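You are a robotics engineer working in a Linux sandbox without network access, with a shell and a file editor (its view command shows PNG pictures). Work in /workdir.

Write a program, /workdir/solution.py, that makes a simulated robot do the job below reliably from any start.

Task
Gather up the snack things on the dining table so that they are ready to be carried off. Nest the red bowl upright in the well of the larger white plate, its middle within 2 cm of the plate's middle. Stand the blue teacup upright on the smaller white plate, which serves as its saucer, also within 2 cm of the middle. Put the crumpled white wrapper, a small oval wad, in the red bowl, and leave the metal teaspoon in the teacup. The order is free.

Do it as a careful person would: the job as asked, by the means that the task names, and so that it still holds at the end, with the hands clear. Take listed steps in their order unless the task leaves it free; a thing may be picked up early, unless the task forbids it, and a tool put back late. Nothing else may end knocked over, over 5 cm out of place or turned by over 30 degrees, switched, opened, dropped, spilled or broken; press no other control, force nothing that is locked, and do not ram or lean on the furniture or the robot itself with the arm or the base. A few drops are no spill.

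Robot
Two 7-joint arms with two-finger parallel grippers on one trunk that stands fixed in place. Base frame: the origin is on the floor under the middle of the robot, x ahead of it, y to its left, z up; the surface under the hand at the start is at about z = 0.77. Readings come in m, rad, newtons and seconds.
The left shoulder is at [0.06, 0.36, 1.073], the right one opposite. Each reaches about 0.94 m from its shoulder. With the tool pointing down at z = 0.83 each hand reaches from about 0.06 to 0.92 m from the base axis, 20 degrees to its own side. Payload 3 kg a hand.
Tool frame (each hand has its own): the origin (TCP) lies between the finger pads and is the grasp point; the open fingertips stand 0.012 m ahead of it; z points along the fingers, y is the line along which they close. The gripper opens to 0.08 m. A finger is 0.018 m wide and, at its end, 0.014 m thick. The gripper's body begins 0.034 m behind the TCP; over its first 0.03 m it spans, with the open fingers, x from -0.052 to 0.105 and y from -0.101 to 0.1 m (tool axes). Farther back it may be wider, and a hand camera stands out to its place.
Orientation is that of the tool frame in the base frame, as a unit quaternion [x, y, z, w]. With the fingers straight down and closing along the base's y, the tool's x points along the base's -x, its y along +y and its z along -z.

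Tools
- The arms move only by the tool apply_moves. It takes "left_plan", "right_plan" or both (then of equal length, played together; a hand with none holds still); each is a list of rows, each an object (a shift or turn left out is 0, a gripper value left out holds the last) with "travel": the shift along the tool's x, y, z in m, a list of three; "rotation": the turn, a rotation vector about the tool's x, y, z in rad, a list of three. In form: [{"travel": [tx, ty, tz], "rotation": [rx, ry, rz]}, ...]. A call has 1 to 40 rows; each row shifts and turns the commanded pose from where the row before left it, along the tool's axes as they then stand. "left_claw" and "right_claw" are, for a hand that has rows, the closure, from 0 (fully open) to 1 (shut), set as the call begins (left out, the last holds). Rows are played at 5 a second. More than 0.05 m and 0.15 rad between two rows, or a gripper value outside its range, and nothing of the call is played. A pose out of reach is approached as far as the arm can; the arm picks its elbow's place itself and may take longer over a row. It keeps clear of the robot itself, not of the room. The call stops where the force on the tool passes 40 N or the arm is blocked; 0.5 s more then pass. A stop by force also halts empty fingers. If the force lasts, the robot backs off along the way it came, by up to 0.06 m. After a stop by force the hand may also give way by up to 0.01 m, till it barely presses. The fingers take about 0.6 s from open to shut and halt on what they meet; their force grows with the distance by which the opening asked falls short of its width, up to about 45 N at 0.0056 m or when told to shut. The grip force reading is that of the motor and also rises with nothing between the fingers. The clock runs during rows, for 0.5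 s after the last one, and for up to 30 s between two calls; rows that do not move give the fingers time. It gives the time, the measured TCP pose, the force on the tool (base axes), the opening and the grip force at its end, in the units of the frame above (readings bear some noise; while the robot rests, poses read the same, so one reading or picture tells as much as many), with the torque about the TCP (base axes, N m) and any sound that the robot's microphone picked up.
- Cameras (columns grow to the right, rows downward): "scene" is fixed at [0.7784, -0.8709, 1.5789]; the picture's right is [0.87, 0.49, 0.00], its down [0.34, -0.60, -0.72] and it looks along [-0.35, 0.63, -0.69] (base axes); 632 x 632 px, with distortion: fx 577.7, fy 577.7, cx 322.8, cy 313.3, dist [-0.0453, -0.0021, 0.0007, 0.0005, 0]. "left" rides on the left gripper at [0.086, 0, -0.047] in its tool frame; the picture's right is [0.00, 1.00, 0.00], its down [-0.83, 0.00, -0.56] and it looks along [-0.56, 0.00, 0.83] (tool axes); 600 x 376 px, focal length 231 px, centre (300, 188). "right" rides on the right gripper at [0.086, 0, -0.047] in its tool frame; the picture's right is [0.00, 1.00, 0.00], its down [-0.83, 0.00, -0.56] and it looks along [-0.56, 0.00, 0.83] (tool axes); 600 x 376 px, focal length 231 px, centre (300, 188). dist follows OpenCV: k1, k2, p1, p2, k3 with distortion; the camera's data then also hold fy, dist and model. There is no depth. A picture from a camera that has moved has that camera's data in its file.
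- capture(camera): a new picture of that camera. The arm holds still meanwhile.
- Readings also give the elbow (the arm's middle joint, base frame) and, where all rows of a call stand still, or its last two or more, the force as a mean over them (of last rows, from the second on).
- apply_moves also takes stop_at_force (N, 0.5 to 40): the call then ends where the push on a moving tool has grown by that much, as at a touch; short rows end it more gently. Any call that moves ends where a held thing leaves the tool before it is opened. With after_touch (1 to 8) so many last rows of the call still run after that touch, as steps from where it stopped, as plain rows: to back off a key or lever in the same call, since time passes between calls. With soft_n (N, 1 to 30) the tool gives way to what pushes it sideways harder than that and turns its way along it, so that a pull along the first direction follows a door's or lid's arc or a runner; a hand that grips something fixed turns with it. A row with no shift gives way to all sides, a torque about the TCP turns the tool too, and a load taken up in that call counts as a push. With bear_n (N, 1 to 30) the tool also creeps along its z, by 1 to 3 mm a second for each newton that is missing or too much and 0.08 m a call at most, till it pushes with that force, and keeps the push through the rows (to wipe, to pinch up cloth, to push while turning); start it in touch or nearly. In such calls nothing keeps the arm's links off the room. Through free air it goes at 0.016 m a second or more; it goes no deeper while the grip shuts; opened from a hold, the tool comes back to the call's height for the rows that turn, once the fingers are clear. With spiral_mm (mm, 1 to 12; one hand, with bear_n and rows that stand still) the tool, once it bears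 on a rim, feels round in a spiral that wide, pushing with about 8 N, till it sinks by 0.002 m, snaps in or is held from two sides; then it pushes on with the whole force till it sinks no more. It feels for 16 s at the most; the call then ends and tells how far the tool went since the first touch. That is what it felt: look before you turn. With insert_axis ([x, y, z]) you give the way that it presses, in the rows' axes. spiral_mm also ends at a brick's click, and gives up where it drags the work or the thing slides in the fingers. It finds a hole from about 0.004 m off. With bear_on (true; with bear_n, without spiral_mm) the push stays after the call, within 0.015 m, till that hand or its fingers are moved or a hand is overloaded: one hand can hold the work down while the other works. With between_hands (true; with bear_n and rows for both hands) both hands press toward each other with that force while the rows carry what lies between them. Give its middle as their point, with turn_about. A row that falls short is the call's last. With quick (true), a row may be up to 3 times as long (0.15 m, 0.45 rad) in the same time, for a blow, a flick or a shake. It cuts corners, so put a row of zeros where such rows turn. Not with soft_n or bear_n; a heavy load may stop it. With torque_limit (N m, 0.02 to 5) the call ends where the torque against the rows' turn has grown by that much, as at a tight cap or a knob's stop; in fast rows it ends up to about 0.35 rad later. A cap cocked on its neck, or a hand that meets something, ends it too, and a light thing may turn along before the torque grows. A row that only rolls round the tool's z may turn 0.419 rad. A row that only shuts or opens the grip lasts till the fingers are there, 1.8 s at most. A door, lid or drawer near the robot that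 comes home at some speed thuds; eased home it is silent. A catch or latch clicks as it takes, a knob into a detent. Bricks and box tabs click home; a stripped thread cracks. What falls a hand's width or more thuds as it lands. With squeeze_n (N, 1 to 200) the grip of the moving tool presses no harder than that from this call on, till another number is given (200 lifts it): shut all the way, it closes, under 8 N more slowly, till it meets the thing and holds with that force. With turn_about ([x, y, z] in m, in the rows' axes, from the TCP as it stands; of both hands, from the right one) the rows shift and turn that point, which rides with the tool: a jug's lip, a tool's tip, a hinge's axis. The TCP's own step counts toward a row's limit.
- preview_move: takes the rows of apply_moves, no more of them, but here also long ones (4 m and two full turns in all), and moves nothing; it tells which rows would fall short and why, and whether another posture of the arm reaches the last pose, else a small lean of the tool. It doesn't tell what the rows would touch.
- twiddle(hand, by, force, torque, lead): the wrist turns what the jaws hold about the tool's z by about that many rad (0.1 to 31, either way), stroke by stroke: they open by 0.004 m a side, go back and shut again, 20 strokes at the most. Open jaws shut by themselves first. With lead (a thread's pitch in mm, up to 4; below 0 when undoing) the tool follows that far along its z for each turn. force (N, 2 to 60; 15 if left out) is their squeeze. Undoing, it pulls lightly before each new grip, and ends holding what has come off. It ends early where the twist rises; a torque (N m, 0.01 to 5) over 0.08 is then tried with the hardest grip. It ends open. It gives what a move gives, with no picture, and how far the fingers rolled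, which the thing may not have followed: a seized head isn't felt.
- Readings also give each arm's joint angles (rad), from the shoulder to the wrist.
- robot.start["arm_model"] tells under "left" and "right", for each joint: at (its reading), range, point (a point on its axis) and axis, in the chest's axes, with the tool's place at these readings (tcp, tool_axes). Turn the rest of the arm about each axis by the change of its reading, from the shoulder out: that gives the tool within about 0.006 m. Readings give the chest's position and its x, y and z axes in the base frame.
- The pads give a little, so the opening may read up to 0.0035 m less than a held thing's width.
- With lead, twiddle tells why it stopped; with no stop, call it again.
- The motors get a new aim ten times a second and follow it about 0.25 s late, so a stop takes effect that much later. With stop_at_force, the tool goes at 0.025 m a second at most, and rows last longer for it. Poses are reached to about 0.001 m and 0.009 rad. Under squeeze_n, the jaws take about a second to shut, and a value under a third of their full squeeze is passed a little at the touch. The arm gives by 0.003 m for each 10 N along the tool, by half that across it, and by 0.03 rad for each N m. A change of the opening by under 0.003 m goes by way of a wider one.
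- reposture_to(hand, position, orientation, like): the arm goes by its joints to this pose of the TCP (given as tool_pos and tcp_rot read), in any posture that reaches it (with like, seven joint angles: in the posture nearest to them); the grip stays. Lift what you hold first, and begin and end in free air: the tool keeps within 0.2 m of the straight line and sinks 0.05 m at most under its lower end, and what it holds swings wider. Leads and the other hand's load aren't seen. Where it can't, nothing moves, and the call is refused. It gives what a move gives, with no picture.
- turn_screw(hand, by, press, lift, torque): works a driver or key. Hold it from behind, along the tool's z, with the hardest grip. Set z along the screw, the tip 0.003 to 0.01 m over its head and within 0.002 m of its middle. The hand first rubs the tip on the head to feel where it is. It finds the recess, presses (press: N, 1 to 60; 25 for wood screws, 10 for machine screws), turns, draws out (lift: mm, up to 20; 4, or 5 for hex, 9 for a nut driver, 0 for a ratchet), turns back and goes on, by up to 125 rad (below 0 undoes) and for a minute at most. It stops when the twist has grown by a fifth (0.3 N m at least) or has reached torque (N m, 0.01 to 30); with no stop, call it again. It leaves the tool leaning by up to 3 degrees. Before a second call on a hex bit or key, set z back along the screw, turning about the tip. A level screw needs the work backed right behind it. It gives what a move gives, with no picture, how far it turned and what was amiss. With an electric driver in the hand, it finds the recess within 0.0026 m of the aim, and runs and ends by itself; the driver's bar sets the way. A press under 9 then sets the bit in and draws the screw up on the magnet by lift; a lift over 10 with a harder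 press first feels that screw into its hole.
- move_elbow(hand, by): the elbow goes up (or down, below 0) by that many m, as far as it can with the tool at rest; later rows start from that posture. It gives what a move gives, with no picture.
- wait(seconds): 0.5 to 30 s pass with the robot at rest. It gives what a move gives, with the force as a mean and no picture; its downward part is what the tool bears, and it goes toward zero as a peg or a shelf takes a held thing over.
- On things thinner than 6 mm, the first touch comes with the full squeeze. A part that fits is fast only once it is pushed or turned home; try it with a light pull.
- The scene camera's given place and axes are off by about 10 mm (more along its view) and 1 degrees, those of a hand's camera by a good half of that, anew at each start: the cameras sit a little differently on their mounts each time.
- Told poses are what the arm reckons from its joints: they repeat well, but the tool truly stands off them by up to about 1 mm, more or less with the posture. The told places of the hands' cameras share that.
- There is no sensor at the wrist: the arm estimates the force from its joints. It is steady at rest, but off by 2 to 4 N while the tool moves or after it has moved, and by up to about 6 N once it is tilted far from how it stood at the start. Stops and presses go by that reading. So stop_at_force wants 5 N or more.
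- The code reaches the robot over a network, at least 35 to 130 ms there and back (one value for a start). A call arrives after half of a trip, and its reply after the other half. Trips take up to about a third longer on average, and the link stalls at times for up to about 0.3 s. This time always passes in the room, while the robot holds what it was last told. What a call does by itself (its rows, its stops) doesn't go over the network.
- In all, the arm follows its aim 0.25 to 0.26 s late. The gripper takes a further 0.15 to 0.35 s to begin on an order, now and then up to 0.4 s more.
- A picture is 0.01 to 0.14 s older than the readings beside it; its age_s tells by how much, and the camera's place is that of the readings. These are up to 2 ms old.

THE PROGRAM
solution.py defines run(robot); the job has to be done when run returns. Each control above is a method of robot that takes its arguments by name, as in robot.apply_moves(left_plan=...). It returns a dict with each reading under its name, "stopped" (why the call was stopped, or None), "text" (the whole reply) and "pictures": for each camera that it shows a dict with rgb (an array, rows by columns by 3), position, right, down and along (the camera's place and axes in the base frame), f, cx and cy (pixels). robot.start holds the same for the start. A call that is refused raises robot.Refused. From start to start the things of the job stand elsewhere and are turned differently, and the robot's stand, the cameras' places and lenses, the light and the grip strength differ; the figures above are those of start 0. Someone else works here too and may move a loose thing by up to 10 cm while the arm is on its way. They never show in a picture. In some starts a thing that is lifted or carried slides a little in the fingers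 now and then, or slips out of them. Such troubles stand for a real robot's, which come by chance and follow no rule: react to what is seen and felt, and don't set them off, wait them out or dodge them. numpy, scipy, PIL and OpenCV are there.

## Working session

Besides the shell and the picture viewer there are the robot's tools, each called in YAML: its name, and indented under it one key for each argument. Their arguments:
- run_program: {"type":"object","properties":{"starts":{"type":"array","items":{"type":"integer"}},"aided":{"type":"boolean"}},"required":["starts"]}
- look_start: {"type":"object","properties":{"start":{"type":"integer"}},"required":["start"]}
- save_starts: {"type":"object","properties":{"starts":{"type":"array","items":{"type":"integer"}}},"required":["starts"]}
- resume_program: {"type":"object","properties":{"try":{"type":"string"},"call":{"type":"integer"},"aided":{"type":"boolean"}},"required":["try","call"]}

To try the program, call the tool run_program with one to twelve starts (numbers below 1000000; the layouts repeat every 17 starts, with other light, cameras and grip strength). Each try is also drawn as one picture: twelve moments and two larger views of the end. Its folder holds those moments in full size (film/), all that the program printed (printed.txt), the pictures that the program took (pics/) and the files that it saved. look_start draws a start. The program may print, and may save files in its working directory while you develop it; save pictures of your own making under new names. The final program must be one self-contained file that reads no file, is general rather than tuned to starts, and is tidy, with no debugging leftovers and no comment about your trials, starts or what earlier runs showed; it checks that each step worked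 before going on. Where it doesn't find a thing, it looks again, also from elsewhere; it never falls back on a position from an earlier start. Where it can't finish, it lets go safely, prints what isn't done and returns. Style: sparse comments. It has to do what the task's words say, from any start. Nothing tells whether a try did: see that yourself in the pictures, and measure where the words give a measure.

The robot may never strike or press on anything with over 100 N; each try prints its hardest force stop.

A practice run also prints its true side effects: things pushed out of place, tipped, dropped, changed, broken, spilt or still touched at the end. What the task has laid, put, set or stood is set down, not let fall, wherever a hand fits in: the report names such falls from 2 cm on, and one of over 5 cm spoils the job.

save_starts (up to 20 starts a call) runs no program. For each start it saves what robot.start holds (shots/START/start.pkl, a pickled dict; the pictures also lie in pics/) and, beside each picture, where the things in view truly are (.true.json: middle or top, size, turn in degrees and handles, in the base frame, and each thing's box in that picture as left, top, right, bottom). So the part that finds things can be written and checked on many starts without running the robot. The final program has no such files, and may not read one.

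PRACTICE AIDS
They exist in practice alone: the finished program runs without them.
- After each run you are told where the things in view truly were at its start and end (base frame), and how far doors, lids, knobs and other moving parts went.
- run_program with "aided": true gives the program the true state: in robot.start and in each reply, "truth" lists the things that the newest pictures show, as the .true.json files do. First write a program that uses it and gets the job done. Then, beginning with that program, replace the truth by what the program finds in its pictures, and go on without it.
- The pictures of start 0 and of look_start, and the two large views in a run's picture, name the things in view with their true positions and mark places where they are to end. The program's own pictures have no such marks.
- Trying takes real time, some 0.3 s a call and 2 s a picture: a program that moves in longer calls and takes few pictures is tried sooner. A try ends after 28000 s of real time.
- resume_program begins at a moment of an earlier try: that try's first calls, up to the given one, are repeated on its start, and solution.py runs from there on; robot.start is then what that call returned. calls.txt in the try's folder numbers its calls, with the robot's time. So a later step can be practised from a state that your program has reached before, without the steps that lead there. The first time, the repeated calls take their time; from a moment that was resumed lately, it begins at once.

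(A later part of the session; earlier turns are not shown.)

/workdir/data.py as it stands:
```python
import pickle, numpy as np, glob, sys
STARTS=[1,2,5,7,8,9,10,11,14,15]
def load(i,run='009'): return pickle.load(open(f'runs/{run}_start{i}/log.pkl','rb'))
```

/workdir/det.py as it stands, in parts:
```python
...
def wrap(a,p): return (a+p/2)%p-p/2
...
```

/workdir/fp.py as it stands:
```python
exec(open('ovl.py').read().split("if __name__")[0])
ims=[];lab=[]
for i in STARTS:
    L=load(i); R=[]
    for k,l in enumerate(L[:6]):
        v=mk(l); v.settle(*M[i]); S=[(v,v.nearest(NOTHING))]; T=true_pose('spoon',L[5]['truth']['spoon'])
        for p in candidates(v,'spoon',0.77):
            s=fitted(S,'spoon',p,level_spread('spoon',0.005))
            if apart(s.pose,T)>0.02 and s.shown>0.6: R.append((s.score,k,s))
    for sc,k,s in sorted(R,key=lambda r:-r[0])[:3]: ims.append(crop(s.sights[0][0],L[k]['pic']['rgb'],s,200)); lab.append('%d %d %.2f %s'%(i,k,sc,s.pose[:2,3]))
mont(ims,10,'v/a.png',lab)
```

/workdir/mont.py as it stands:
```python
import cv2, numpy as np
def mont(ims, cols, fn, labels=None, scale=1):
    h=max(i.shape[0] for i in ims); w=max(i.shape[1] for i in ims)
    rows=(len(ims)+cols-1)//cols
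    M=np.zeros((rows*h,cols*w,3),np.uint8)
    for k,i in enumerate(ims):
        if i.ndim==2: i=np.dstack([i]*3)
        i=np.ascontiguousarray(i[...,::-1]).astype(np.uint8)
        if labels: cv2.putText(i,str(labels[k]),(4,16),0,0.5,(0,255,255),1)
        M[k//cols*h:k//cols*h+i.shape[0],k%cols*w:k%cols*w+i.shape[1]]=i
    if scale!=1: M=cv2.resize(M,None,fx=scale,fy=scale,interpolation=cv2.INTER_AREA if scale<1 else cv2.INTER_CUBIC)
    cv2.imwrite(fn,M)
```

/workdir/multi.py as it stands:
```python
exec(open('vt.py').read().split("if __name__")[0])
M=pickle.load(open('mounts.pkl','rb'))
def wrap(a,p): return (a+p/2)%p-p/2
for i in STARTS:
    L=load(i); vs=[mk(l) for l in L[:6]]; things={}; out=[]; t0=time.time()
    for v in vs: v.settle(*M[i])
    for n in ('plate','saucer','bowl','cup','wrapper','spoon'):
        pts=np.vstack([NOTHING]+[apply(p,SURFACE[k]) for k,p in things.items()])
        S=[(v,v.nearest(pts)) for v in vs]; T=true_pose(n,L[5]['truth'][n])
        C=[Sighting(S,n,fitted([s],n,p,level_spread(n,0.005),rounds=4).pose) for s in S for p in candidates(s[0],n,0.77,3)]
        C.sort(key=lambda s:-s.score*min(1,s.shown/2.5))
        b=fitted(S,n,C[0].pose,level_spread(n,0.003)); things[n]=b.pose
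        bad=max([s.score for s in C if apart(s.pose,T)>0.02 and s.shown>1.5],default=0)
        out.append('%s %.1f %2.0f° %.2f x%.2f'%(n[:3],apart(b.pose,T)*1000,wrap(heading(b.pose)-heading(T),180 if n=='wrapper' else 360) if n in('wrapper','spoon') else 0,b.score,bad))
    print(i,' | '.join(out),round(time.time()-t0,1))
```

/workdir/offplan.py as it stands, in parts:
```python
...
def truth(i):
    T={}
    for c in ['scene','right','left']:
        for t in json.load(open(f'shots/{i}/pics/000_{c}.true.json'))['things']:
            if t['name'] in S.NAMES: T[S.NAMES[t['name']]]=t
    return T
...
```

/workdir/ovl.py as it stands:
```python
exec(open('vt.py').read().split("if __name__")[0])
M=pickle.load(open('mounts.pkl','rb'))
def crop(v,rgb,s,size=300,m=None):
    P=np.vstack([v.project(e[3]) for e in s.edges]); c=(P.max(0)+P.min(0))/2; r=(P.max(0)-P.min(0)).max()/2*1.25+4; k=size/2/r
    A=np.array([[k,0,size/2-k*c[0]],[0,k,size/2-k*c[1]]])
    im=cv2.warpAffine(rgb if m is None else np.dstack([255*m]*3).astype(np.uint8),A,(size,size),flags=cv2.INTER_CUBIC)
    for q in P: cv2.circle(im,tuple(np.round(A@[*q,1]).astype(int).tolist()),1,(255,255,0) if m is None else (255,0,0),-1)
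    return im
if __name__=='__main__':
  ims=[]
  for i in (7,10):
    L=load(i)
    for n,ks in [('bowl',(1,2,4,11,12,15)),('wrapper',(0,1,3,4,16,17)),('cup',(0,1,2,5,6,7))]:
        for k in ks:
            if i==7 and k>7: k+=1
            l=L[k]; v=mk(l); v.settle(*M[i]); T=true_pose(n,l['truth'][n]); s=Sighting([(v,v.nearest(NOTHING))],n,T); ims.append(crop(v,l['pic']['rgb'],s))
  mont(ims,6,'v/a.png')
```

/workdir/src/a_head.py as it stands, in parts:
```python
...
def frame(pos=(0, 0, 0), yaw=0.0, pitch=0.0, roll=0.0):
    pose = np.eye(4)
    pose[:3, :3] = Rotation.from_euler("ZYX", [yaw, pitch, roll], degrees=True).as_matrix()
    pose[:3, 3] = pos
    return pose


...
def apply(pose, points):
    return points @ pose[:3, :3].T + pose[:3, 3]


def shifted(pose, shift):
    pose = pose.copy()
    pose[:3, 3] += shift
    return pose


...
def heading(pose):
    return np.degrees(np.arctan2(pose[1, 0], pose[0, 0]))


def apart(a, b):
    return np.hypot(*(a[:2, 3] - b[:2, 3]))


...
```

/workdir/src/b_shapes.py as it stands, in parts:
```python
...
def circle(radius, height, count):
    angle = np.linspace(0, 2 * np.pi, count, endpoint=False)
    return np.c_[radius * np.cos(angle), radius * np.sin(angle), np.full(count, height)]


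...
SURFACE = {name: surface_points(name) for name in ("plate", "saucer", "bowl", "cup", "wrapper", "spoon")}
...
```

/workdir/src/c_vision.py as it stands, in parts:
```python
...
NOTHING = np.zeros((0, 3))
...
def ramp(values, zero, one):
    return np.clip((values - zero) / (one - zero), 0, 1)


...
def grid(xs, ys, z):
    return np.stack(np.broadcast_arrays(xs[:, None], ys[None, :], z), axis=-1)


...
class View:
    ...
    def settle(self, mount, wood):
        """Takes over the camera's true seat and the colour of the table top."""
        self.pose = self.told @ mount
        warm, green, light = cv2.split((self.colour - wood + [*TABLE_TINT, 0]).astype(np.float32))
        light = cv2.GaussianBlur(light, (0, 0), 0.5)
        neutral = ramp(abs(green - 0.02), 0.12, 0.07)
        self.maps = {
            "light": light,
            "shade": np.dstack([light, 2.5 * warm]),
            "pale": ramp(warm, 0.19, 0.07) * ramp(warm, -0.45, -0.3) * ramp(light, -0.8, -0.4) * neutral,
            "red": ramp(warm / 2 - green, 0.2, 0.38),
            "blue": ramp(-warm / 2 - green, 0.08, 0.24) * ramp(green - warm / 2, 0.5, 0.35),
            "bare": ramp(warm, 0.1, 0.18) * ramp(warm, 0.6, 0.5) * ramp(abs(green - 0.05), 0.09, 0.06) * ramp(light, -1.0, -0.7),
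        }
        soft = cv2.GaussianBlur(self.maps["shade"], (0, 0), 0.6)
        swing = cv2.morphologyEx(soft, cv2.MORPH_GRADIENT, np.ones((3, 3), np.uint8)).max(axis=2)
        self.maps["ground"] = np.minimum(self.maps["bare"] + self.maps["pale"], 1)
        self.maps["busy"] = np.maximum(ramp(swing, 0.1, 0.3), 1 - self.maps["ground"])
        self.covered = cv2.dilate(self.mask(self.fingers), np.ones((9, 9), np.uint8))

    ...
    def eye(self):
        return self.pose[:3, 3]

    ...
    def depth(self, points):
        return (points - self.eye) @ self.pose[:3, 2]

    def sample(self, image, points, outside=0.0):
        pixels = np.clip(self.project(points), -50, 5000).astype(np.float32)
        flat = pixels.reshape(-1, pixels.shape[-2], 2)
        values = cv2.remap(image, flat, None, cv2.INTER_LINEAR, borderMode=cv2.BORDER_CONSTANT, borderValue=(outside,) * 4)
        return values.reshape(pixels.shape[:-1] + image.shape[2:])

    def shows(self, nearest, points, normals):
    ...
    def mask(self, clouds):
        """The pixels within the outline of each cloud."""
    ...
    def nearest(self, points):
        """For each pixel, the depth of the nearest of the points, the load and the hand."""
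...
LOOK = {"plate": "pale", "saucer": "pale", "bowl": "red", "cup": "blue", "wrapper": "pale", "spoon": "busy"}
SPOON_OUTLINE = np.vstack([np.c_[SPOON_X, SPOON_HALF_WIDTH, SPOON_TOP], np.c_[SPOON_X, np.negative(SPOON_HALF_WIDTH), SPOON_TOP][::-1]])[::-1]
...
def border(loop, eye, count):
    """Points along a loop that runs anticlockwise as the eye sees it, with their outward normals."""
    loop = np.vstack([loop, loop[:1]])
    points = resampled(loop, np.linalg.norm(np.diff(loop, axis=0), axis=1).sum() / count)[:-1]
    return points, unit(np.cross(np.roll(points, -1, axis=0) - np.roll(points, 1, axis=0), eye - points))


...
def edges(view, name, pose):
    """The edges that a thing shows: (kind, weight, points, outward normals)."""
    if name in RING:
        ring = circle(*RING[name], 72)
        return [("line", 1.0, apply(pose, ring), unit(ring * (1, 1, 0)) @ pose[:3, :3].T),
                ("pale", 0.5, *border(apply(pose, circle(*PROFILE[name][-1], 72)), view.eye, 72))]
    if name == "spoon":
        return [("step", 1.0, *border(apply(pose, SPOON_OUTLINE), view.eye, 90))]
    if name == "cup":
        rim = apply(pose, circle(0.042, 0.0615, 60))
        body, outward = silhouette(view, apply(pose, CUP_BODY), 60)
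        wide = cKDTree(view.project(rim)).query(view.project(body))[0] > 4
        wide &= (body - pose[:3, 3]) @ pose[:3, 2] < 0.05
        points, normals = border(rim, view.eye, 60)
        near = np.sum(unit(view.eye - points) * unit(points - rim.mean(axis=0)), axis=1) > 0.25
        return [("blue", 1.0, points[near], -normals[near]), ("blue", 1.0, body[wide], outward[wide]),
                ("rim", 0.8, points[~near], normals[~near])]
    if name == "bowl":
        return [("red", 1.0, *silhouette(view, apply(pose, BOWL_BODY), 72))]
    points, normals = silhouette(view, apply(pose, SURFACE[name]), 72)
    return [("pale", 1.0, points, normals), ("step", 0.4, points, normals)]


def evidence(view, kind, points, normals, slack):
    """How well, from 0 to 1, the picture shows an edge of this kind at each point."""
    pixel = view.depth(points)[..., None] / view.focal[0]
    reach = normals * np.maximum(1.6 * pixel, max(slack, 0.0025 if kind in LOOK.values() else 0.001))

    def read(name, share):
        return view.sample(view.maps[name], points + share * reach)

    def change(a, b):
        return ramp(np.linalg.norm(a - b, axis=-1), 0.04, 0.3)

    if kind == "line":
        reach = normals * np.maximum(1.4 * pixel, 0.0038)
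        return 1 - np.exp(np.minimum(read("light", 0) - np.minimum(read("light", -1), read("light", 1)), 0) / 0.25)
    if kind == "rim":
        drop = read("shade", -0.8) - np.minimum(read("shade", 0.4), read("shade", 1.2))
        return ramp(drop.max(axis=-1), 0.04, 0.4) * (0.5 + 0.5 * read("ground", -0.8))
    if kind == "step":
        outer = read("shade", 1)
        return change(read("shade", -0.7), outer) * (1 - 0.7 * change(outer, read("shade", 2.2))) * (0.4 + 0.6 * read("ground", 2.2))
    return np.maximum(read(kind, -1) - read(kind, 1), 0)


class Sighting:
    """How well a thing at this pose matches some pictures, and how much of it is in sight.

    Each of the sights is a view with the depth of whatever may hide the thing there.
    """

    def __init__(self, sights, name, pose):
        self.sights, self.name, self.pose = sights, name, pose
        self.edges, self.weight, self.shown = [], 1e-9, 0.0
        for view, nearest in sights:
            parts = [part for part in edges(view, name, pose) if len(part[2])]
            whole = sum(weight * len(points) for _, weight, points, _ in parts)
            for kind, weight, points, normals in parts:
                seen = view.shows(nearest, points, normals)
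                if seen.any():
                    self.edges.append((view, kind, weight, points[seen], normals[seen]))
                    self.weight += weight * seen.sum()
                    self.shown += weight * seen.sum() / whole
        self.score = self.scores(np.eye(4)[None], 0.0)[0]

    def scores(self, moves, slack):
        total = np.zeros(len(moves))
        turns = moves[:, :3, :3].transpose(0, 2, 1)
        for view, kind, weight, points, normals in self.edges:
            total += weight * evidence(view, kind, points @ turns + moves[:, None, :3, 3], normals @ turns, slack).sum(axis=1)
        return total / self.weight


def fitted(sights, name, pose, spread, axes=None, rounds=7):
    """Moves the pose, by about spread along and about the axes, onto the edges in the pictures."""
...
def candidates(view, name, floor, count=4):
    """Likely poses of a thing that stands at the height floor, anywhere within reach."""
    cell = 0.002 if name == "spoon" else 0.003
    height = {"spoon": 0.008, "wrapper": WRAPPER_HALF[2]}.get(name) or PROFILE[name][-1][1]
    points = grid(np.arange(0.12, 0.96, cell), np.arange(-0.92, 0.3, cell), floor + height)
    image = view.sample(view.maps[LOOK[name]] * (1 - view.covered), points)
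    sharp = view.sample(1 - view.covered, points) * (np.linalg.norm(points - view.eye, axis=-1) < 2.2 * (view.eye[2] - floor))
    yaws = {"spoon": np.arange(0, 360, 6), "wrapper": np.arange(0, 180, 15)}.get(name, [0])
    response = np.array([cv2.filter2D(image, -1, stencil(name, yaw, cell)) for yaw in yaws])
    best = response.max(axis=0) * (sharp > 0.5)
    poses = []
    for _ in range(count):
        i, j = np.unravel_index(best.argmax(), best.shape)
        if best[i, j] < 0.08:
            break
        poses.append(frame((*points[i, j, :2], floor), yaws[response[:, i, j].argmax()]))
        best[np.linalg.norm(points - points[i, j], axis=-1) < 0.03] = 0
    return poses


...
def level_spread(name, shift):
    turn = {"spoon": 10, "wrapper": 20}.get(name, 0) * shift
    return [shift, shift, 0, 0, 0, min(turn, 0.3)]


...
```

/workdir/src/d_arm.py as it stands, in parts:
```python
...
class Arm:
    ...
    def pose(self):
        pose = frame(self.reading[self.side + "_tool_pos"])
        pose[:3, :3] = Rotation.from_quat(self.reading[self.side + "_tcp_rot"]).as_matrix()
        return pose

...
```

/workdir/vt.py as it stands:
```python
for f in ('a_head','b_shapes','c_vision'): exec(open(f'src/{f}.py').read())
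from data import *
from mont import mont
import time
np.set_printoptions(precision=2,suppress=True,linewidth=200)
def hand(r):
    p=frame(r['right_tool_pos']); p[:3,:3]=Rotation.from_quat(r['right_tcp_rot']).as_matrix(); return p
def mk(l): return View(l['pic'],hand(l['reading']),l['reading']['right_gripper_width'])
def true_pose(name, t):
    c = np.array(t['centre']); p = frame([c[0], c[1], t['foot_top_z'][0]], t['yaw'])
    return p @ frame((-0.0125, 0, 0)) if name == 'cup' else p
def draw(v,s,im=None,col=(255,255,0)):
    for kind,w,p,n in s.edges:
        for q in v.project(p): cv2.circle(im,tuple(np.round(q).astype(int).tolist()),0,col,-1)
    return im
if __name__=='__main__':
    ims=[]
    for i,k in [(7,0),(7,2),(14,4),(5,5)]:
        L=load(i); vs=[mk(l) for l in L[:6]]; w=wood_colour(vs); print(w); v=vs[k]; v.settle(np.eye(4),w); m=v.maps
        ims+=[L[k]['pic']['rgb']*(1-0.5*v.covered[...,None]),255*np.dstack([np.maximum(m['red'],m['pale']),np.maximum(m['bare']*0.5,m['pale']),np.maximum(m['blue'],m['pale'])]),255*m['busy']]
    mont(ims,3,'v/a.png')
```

View /workdir/v/a.png

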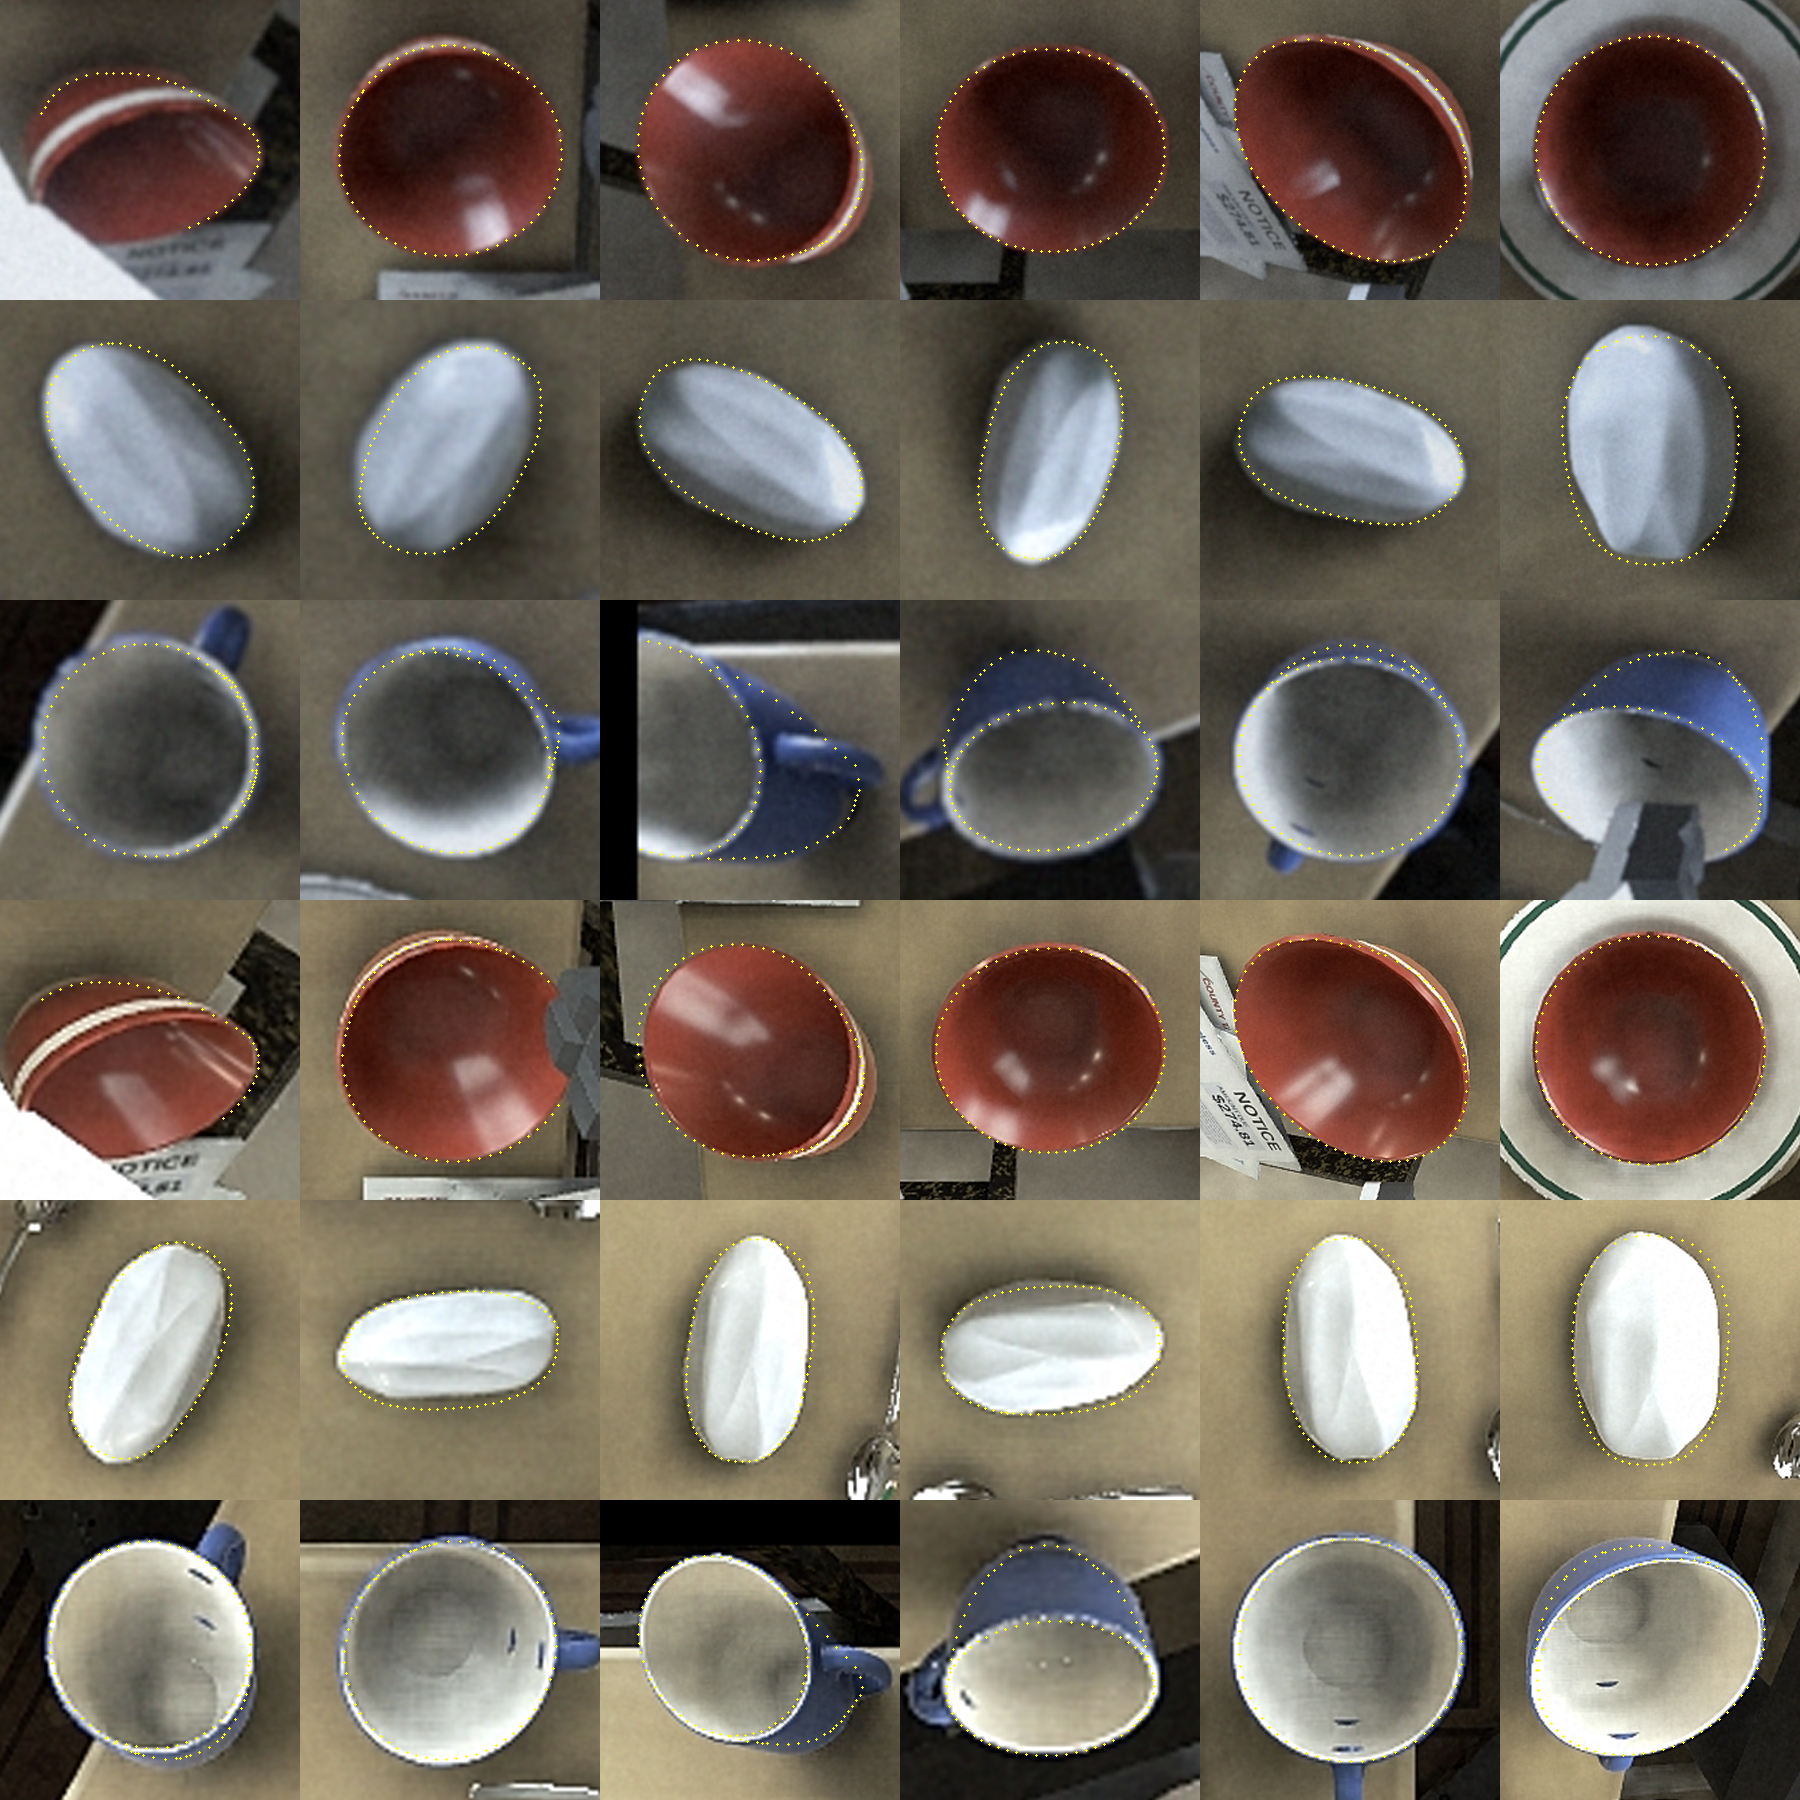

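```bash
cd /workdir; python - <<'E'
v=open('vt.py').read().split("if __name__")[0]
o=open('ovl.py').read(); c=o[o.index('def crop'):o.index("if __name__=='__main__'")]
open('lib.py','w').write(v+"M=pickle.load(open('mounts.pkl','rb'))\ndef wrap(a,p): return (a+p/2)%p-p/2\n"+c)
s=open('fp.py').read().split('\n',1)[1]; open('fp.py','w').write("exec(open('lib.py').read())\n"+s)
E
python fp.py
```

```text
(no output)
```

View /workdir/v/a.png

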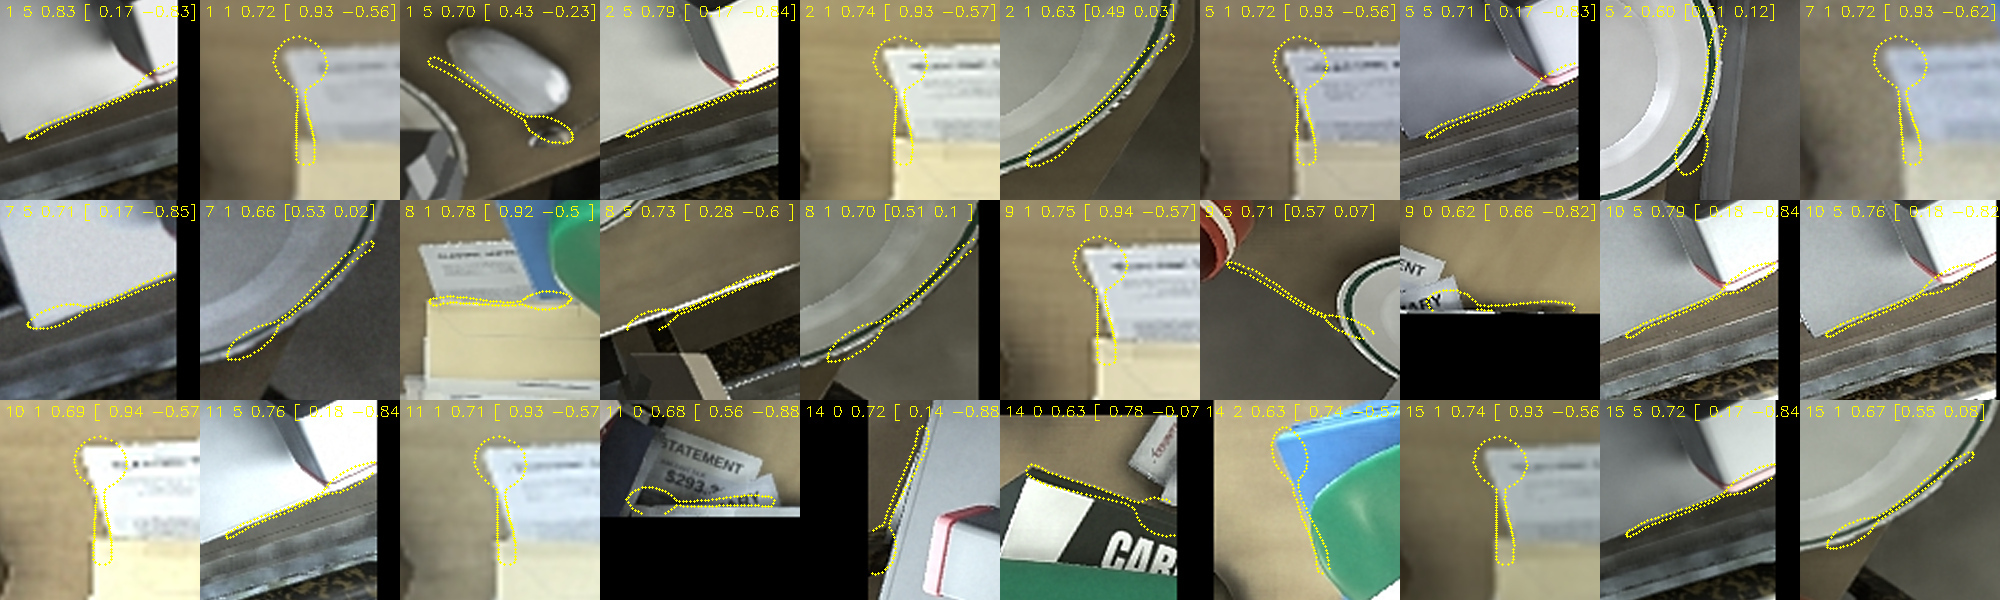

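```bash
cd /workdir; python - <<'E'
s=open('src/c_vision.py').read()
s=s.replace('''        return [("step", 1.0, *border(apply(pose, SPOON_OUTLINE), view.eye, 90))]
''','''        points, normals = border(apply(pose, SPOON_OUTLINE), view.eye, 90)
        scoop = (points - pose[:3, 3]) @ pose[:3, 0] > 0.024
        return [("scoop", 1.5, points[scoop], normals[scoop]), ("stem", 1.0, points[~scoop], normals[~scoop])]
''')
a=s.index('    if kind == "step":'); b=s.index('class Sighting')
s=s[:a]+'''    if kind in LOOK.values():
        return np.maximum(read(kind, -1) - read(kind, 1), 0)
    outer, beyond = read("shade", 1), read("shade", 2.2)
    step = change(read("shade", -0.7), outer) * (1 - 0.7 * change(outer, beyond)) * (0.4 + 0.6 * read("ground", 2.2))
    if kind == "step":
        return step
    across = view.sample(view.maps["shade"], points - 2.2 * reach - normals * (0.03 if kind == "scoop" else 0.011))
    return step * (1 - 0.6 * change(0.5 * beyond, 0.5 * across))


'''+s[b:]
s=s.replace('''(np.linalg.norm(points - view.eye, axis=-1) < 2.2 * (view.eye[2] - floor))''','''(np.linalg.norm(points - view.eye, axis=-1) < 1.8 * (view.eye[2] - floor))''')
open('src/c_vision.py','w').write(s)
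E
cat > near.py <<'E'
exec(open('lib.py').read())
HOLDER = {"cup": "saucer", "bowl": "plate", "wrapper": "bowl", "spoon": "cup"}
def tp(n,t):
    p=true_pose(n,t); return p
rows={}
for i in STARTS:
    L=[l for l in load(i) if l['cam']=='right']
    for k,l in enumerate(L):
        if k<6 or l['tag']=='end': continue
        tag=l['tag']; holding=l['reading']['right_grasp_force']>3; n=HOLDER[tag] if holding else tag
        if n not in l['truth'] or l['truth'][n]['tilt']>6 or (n=='wrapper' and l['truth'][n]['foot_top_z'][0]>0.78): continue
        v=mk(l); v.settle(*M[i]); T=tp(n,l['truth'][n])
        if holding and apart(hand(l['reading']),T)>0.1: continue
        pts=np.vstack([apply(tp(a,t),SURFACE[a]) for a,t in l['truth'].items() if a!=n and t['tilt']<6]); S=[(v,v.nearest(pts))]
        s=fitted(S,n,shifted(T,(0.003,-0.003,0)),level_spread(n,0.004))
        dec=[Sighting(S,n,shifted(T,d)) for d in 0.045*circle(1,0,8)]
        dec=max([fitted(S,n,d.pose,level_spread(n,0.004),rounds=5).score for d in dec if d.shown>0.3],default=0)
        fp=max([f.score for f in [fitted(S,n,p,level_spread(n,0.005),rounds=5) for p in candidates(v,n,T[2,3])] if apart(f.pose,T)>0.02 and f.shown>0.6],default=0) if not holding else 0
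        key=(n,'held' if holding else 'hover' if l['reading']['right_tool_pos'][2]<0.92 else 'done' if T[2,3]>0.773 else 'insp')
        rows.setdefault(key,[]).append((apart(s.pose,T)*1000,wrap(heading(s.pose)-heading(T),180),s.score,s.shown,dec,fp))
for key,r in sorted(rows.items()):
    r=np.array(r); print(key,len(r),'err',np.sort(r[:,0])[[len(r)//2,-2,-1]],'yaw',abs(r[:,1]).max().round(),'score',np.sort(r[:,2])[[0,1,len(r)//2]],'shown',np.sort(r[:,3])[[0,1,len(r)//2]],'decoy',np.sort(r[:,4])[-2:],'fp',np.sort(r[:,5])[-2:])
E
python near.py; python multi.py | cut -d'|' -f5,6
```

```text
('bowl', 'done') 9 err [1.52 1.7  2.16] yaw 0.0 score [0.85 0.86 0.9 ] shown [1. 1. 1.] decoy [0.09 0.09] fp [0. 0.]
('bowl', 'held') 9 err [1.44 1.55 1.98] yaw 0.0 score [0.79 0.99 1.  ] shown [0.56 0.58 0.62] decoy [0.14 0.2 ] fp [0. 0.]
('bowl', 'hover') 11 err [ 1.68  2.7  15.27] yaw 0.0 score [0.89 0.89 0.92] shown [0.7 1.  1. ] decoy [0.16 0.18] fp [0.15 0.3 ]
('bowl', 'insp') 11 err [1.2  1.96 4.13] yaw 0.0 score [0.83 0.86 0.93] shown [0.37 1.   1.  ] decoy [0.12 0.18] fp [0.13 0.16]
('cup', 'done') 10 err [1.17 1.57 1.69] yaw 0.0 score [0.93 0.94 0.99] shown [1. 1. 1.] decoy [0.34 0.35] fp [0.22 0.25]
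('cup', 'held') 11 err [ 3.85  8.23 10.92] yaw 0.0 score [0.   0.31 0.52] shown [0.   0.02 0.32] decoy [0.51 0.55] fp [0. 0.]
('cup', 'hover') 13 err [1.22 1.92 2.  ] yaw 0.0 score [0.8  0.8  0.82] shown [0.72 0.85 1.  ] decoy [0.23 0.23] fp [0.32 0.34]
('cup', 'insp') 12 err [1.24 2.27 2.37] yaw 0.0 score [0.9  0.9  0.97] shown [1. 1. 1.] decoy [0.21 0.22] fp [0.22 0.24]
('plate', 'held') 10 err [0.99 1.06 1.09] yaw 0.0 score [0.71 0.83 0.9 ] shown [0.3  0.32 0.36] decoy [0.19 0.21] fp [0. 0.]
('saucer', 'held') 10 err [0.83 1.42 1.79] yaw 0.0 score [0.9  0.92 0.95] shown [0.49 0.5  0.62] decoy [0.16 0.18] fp [0. 0.]
('spoon', 'hover') 12 err [1.37 2.8  3.65] yaw 0.0 score [0.51 0.53 0.59] shown [1. 1. 1.] decoy [0.31 0.31] fp [0.27 0.3 ]
('spoon', 'insp') 14 err [1.35 2.17 2.94] yaw 2.0 score [0.57 0.58 0.62] shown [0.41 1.   1.  ] decoy [0.36 0.36] fp [0.27 0.27]
('wrapper', 'hover') 10 err [1.88 3.01 3.8 ] yaw 4.0 score [0.74 0.79 0.85] shown [1. 1. 1.] decoy [0.21 0.25] fp [0.32 0.47]
('wrapper', 'insp') 10 err [2.26 3.18 3.53] yaw 4.0 score [0.72 0.73 0.84] shown [1. 1. 1.] decoy [0.23 0.25] fp [0.61 0.61]
 wra 3.8  3° 0.82 x0.43 | spo 2.0 -1° 0.57 x0.27 7.6
 wra 0.8  3° 0.82 x0.46 | spo 1.5 -0° 0.64 x0.22 7.2
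 wra 0.7  2° 0.77 x0.48 | spo 1.6 -1° 0.65 x0.24 6.9
 wra 3.1 -2° 0.66 x0.25 | spo 1.4 -0° 0.60 x0.30 7.5
 wra 3.7  2° 0.81 x0.34 | spo 2.2 -1° 0.57 x0.21 7.8
 wra 2.7  2° 0.79 x0.49 | spo 1.5  1° 0.76 x0.31 8.2
 wra 0.9  3° 0.86 x0.41 | spo 0.6 -1° 0.64 x0.33 8.1
 wra 0.7  2° 0.78 x0.44 | spo 0.4 -1° 0.67 x0.37 7.3
 wra 2.9  4° 0.87 x0.45 | spo 0.8  1° 0.67 x0.29 7.5
 wra 1.9  2° 0.77 x0.48 | spo 1.2 -1° 0.76 x0.20 7.5
```

```bash
cd /workdir; cat >> src/c_vision.py <<'E'
# ---------------------------------------------------------------- the rest of the table

class Room:
    """The table top and what else stands on it: all space that no picture has shown to be empty."""

    CELL = 0.006

    def __init__(self, table, views):
        self.floor = grid(np.arange(0.15, 0.96, self.CELL), np.arange(-0.9, 0.3, self.CELL), table)
        self.heights = np.arange(0.012, 0.13, self.CELL)
        looks = sum(view.sample(1 - view.covered, self.floor) for view in views)
        votes = sum(view.sample(view.maps["bare"] * (1 - view.covered), self.floor) for view in views)
        patches, _ = ndimage.label(ndimage.binary_opening((votes > 1.5) & (votes > 0.65 * looks), iterations=3))
        bare = np.argwhere(patches == 1 + np.argmax(np.bincount(patches.ravel(), minlength=2)[1:]))[:, ::-1]
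        top = np.zeros(patches.shape, np.uint8)
        if len(bare):
            # The top goes on ahead and to the right, under whatever lies there.
            cv2.fillConvexPoly(top, cv2.convexHull(np.vstack([bare, bare + (0, 150), bare + (-150, 150), bare + (-150, 0)]).astype(np.int32)), 1)
        self.inland = ndimage.distance_transform_edt(top) * self.CELL
        self.filled = np.repeat((self.inland > 0.015)[..., None], len(self.heights), axis=2)
        self.points = NOTHING

    def cells(self, index):
        return self.floor[index[0], index[1]] + np.outer(self.heights[index[2]], (0, 0, 1))

    def carve(self, view, clouds):
        """Empties the space in front of the bare table and of the known things."""
        known = cv2.dilate(view.mask(clouds), np.ones((7, 7), np.uint8))
        own = np.maximum.reduce([view.maps[kind] for kind in ("ground", "red", "blue")])
        clear = (np.maximum(view.maps["bare"], known * own) > 0.5).astype(np.uint8)
        clear = cv2.erode(cv2.morphologyEx(clear, cv2.MORPH_CLOSE, np.ones((5, 5), np.uint8)), np.ones((3, 3), np.uint8))
        index = np.nonzero(self.filled)
        if len(index[0]):
            cells = self.cells(index)
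            self.filled[index] = (view.sample(clear * (1 - view.covered), cells[:, None])[:, 0] < 0.9) | (view.depth(cells) < 0.02)

    def update(self):
        lumps, _ = ndimage.label(ndimage.binary_opening(self.filled, np.ones((3, 3, 2), bool)))
        solid = (np.bincount(lumps.ravel()) * self.CELL ** 3 > 1e-4)[lumps] & (lumps > 0)
        solid = ndimage.binary_dilation(solid, iterations=2, mask=self.filled)
        self.points = self.cells(np.nonzero(solid & ~ndimage.binary_erosion(solid)))

    def from_edge(self, point):
        i, j = np.clip(np.round((point - self.floor[0, 0])[:2] / self.CELL).astype(int), 0, np.array(self.inland.shape) - 1)
        return self.inland[i, j]


E
python - <<'E'
s=open('src/c_vision.py').read()
s=s.replace('''        flat = pixels.reshape(-1, pixels.shape[-2], 2)
        values = cv2.remap(image, flat, None, cv2.INTER_LINEAR, borderMode=cv2.BORDER_CONSTANT, borderValue=(outside,) * 4)
        return values.reshape(pixels.shape[:-1] + image.shape[2:])
''','''        count = pixels.size // 2
        rows = np.zeros((count // 256 + 1, 256, 2), np.float32)
        rows.reshape(-1, 2)[:count] = pixels.reshape(-1, 2)
        values = cv2.remap(image, rows, None, cv2.INTER_LINEAR, borderMode=cv2.BORDER_CONSTANT, borderValue=(outside,) * 4)
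        return values.reshape(-1, *image.shape[2:])[:count].reshape(pixels.shape[:-1] + image.shape[2:])
''').replace('''        if len(index[0]):
            cells = self.cells(index)
            self.filled[index] = (view.sample(clear * (1 - view.covered), cells[:, None])[:, 0] < 0.9) | (view.depth(cells) < 0.02)
''','''        cells = self.cells(index)
        self.filled[index] = (view.sample(clear * (1 - view.covered), cells) < 0.9) | (view.depth(cells) < 0.02)
''').replace("self.covered = cv2.dilate(self.mask(self.fingers)","self.covered = cv2.dilate(self.mask(self.fingers)")
open('src/c_vision.py','w').write(s)
E
cat >> lib.py <<'E'
def true_clutter(truth):
    b0 = np.array([0.66 if abs(truth['saucer']['centre'][0] - 0.51) < 0.01 else 0.71, truth['saucer']['centre'][1] + 0.54]); cl=[]
    for (dx, dy), (sx, sy), z0, z1, yaw, rad in [((0.103, -0.309), (0.283, 0.208), 0.856, 0.886, 25, 0.035), ((0.104, -0.202), (0.16, 0.12), 0.77, 0.858, 12, 0), ((0.049, -0.419), (0.15, 0.11), 0.77, 0.855, 12, 0)]:
        g = np.mgrid[-sx / 2:sx / 2 + 1e-6:sx / 30, -sy / 2:sy / 2 + 1e-6:sy / 22, z0:z1 + 1e-6:(z1 - z0) / 4].reshape(3, -1).T
        g = g[np.linalg.norm(np.maximum(abs(g[:, :2]) - [sx / 2 - rad, sy / 2 - rad], 0), axis=1) <= rad + 1e-5]
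        cl.append(apply(frame((b0[0] + dx, b0[1] + dy, 0), yaw), g))
    return cl
def roommap(room,things,cl=None,k=3):
    H=np.zeros(room.inland.shape); P=room.points; ij=np.round((P-room.floor[0,0])[:,:2]/room.CELL).astype(int); np.maximum.at(H,(ij[:,0],ij[:,1]),P[:,2]-0.77)
    im=cv2.applyColorMap((H/0.13*255).clip(0,255).astype(np.uint8),cv2.COLORMAP_JET)[...,::-1].copy(); im[H==0]=90; im[room.inland==0]=0
    im=cv2.resize(im,None,fx=k,fy=k,interpolation=cv2.INTER_NEAREST)
    px=lambda c:(((c-room.floor[0,0])[:,1::-1]/room.CELL+0.5)*k).astype(np.int32)
    for c in [apply(p,SURFACE[n]) for n,p in things.items()]+(cl or []): cv2.polylines(im,[cv2.convexHull(px(c))],True,(255,255,255))
    return im
E
cat > rm.py <<'E'
exec(open('lib.py').read())
ims=[]
for i in [2,5,7,8,10,14]:
    L=load(i); vs=[mk(l) for l in L[:6]]
    for v in vs: v.settle(*M[i])
    th={n:true_pose(n,t) for n,t in L[5]['truth'].items()}; t0=time.time()
    room=Room(0.77,vs)
    for v in vs: room.carve(v,[apply(p,SURFACE[n]) for n,p in th.items()])
    room.update(); print(len(room.points),time.time()-t0)
    ims.append(roommap(room,th,true_clutter(L[5]['truth'])))
mont(ims,3,'v/a.png')
E
python rm.py
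```

```text
46598 0.22016239166259766
26781 0.1296234130859375
25111 0.120025634765625
28118 0.1275651454925537
26465 0.12873053550720215
29741 0.12904620170593262
```

View /workdir/v/a.png

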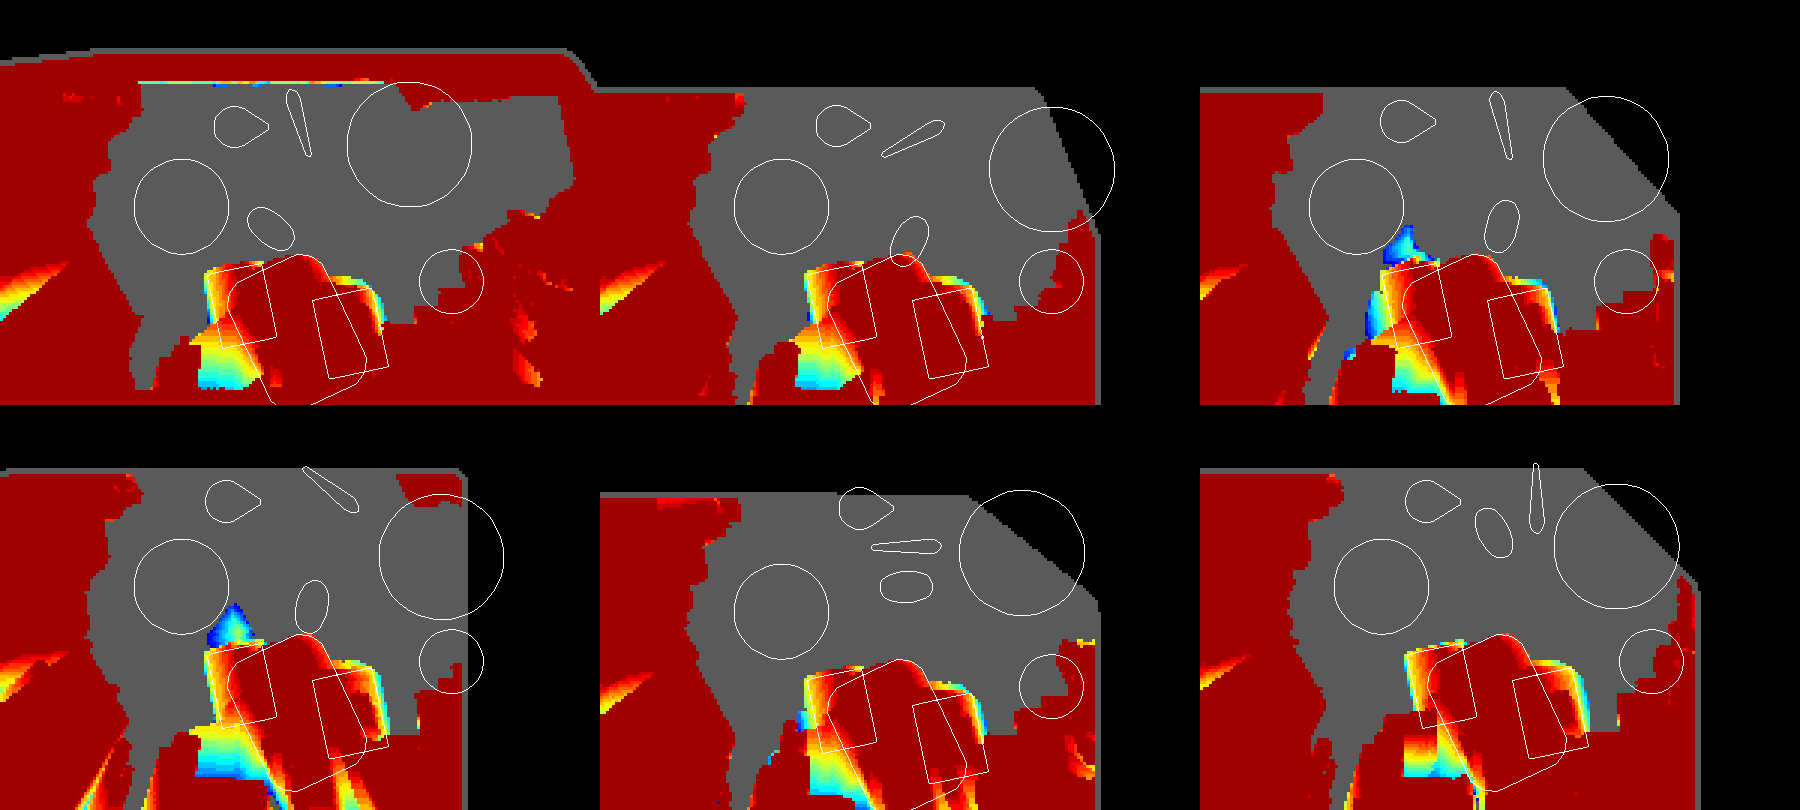

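```bash
cd /workdir; python - <<'E'
s=open('src/c_vision.py').read()
a=s.index('class Room')
s=s[:a]+'''class Room:
    """The table top and what else stands on it: the space that no picture has shown to be empty.

    Space that shows a strong colour from most sides is surely filled; the rest over covered ground may be.
    """

    CELL = 0.006

    def __init__(self, table, views):
        self.floor = grid(np.arange(0.15, 0.92, self.CELL), np.arange(-0.86, 0.26, self.CELL), table)
        self.heights = np.arange(0.012, 0.13, self.CELL)
        looks = sum(view.sample(1 - view.covered, self.floor) for view in views)
        votes = sum(view.sample((1 - view.covered) * view.maps["bare"] * (1 - view.maps["busy"])
                                * ramp(view.maps["light"], -0.5, -0.25), self.floor) for view in views)
        patches, _ = ndimage.label(ndimage.binary_opening((votes > 1.5) & (votes > 0.62 * looks), iterations=2))
        bare = np.argwhere(patches == 1 + np.argmax(np.bincount(patches.ravel(), minlength=2)[1:]))[:, ::-1]
        top = np.zeros(patches.shape, np.uint8)
        if len(bare):
            # The top goes on ahead and to the right, under whatever lies there.
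            reach = np.vstack([bare + shift for shift in ((0, 0), (0, 150), (-150, 150), (-150, 0))])
            cv2.fillConvexPoly(top, cv2.convexHull(reach.astype(np.int32)), 1)
        self.inland = ndimage.distance_transform_edt(top) * self.CELL
        self.filled = np.repeat((self.inland > 0.01)[..., None], len(self.heights), axis=2)
        self.vivid = np.zeros(self.filled.shape, np.float32)
        self.sure = self.maybe = NOTHING

    def cells(self, index):
        return self.floor[index[0], index[1]] + np.outer(self.heights[index[2]], (0, 0, 1))

    def carve(self, view, clouds):
        """Empties the space in front of the bare table and of the known things."""
        known = cv2.dilate(view.mask(clouds), np.ones((7, 7), np.uint8))
        own = np.maximum.reduce([view.maps[kind] for kind in ("ground", "red", "blue")])
        clear = (np.maximum(view.maps["bare"], known * own) > 0.5).astype(np.uint8)
        clear = cv2.erode(cv2.morphologyEx(clear, cv2.MORPH_CLOSE, np.ones((5, 5), np.uint8)), np.ones((3, 3), np.uint8))
        index = np.nonzero(self.filled)
        cells = self.cells(index)
        shown = (1 - view.covered) * (1 - view.mask([view.load]))
        self.filled[index] = (view.sample(clear * shown, cells) < 0.9) | (view.depth(cells) < 0.02)
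        self.vivid[index] += view.sample((view.maps["vivid"] - 0.5) * shown, cells) * (view.depth(cells) > 0.02)

    def update(self):
        def skin(space):
            lumps, _ = ndimage.label(ndimage.binary_opening(space, np.ones((3, 3, 2), bool)))
            solid = (np.bincount(lumps.ravel()) * self.CELL ** 3 > 1e-4)[lumps] & (lumps > 0)
            solid = ndimage.binary_dilation(solid, iterations=2, mask=space)
            index = np.nonzero(solid & ~ndimage.binary_erosion(solid, border_value=1) | solid & (self.heights == self.heights[-1]))
            return self.cells(index)[np.sum(index, axis=0) % 2 == 0]

        self.sure = skin(self.filled & (self.vivid > 0.7))
        self.maybe = skin(self.filled & self.filled[..., :1])

    def from_edge(self, point):
        i, j = np.clip(np.round((point - self.floor[0, 0])[:2] / self.CELL).astype(int), 0, np.array(self.inland.shape) - 1)
        return self.inland[i, j]


'''
s=s.replace('''            "bare": ramp(warm''','''            "vivid": ramp(np.hypot(warm - 0.1, 2 * green), 0.4, 0.6) * ramp(light, -1.6, -1.2),
            "bare": ramp(warm''')
open('src/c_vision.py','w').write(s)
s=open('lib.py').read()
s=s.replace("def roommap(room,things,cl=None,k=3):","def roommap(room,things,cl=None,k=2,P=None):").replace("P=room.points; ","")
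open('lib.py','w').write(s)
s=open('rm.py').read()
s=s.replace("[2,5,7,8,10,14]","STARTS").replace("len(room.points)","len(room.sure),len(room.maybe)").replace("ims.append(roommap(room,th,true_clutter(L[5]['truth'])))","ims.append(np.vstack([roommap(room,th,true_clutter(L[5]['truth']),P=P) for P in (room.sure,room.maybe)]))").replace("mont(ims,3","mont(ims,5")
open('rm.py','w').write(s)
E
python rm.py
```

```text
1941 5358 0.19886422157287598
1799 5349 0.1675705909729004
1742 5039 0.15552377700805664
2191 4236 0.1358191967010498
2132 6315 0.1653146743774414
1742 5446 0.16388964653015137
1921 5253 0.15492749214172363
1895 5317 0.1572399139404297
2253 6280 0.17809033393859863
1767 4769 0.15312933921813965
```

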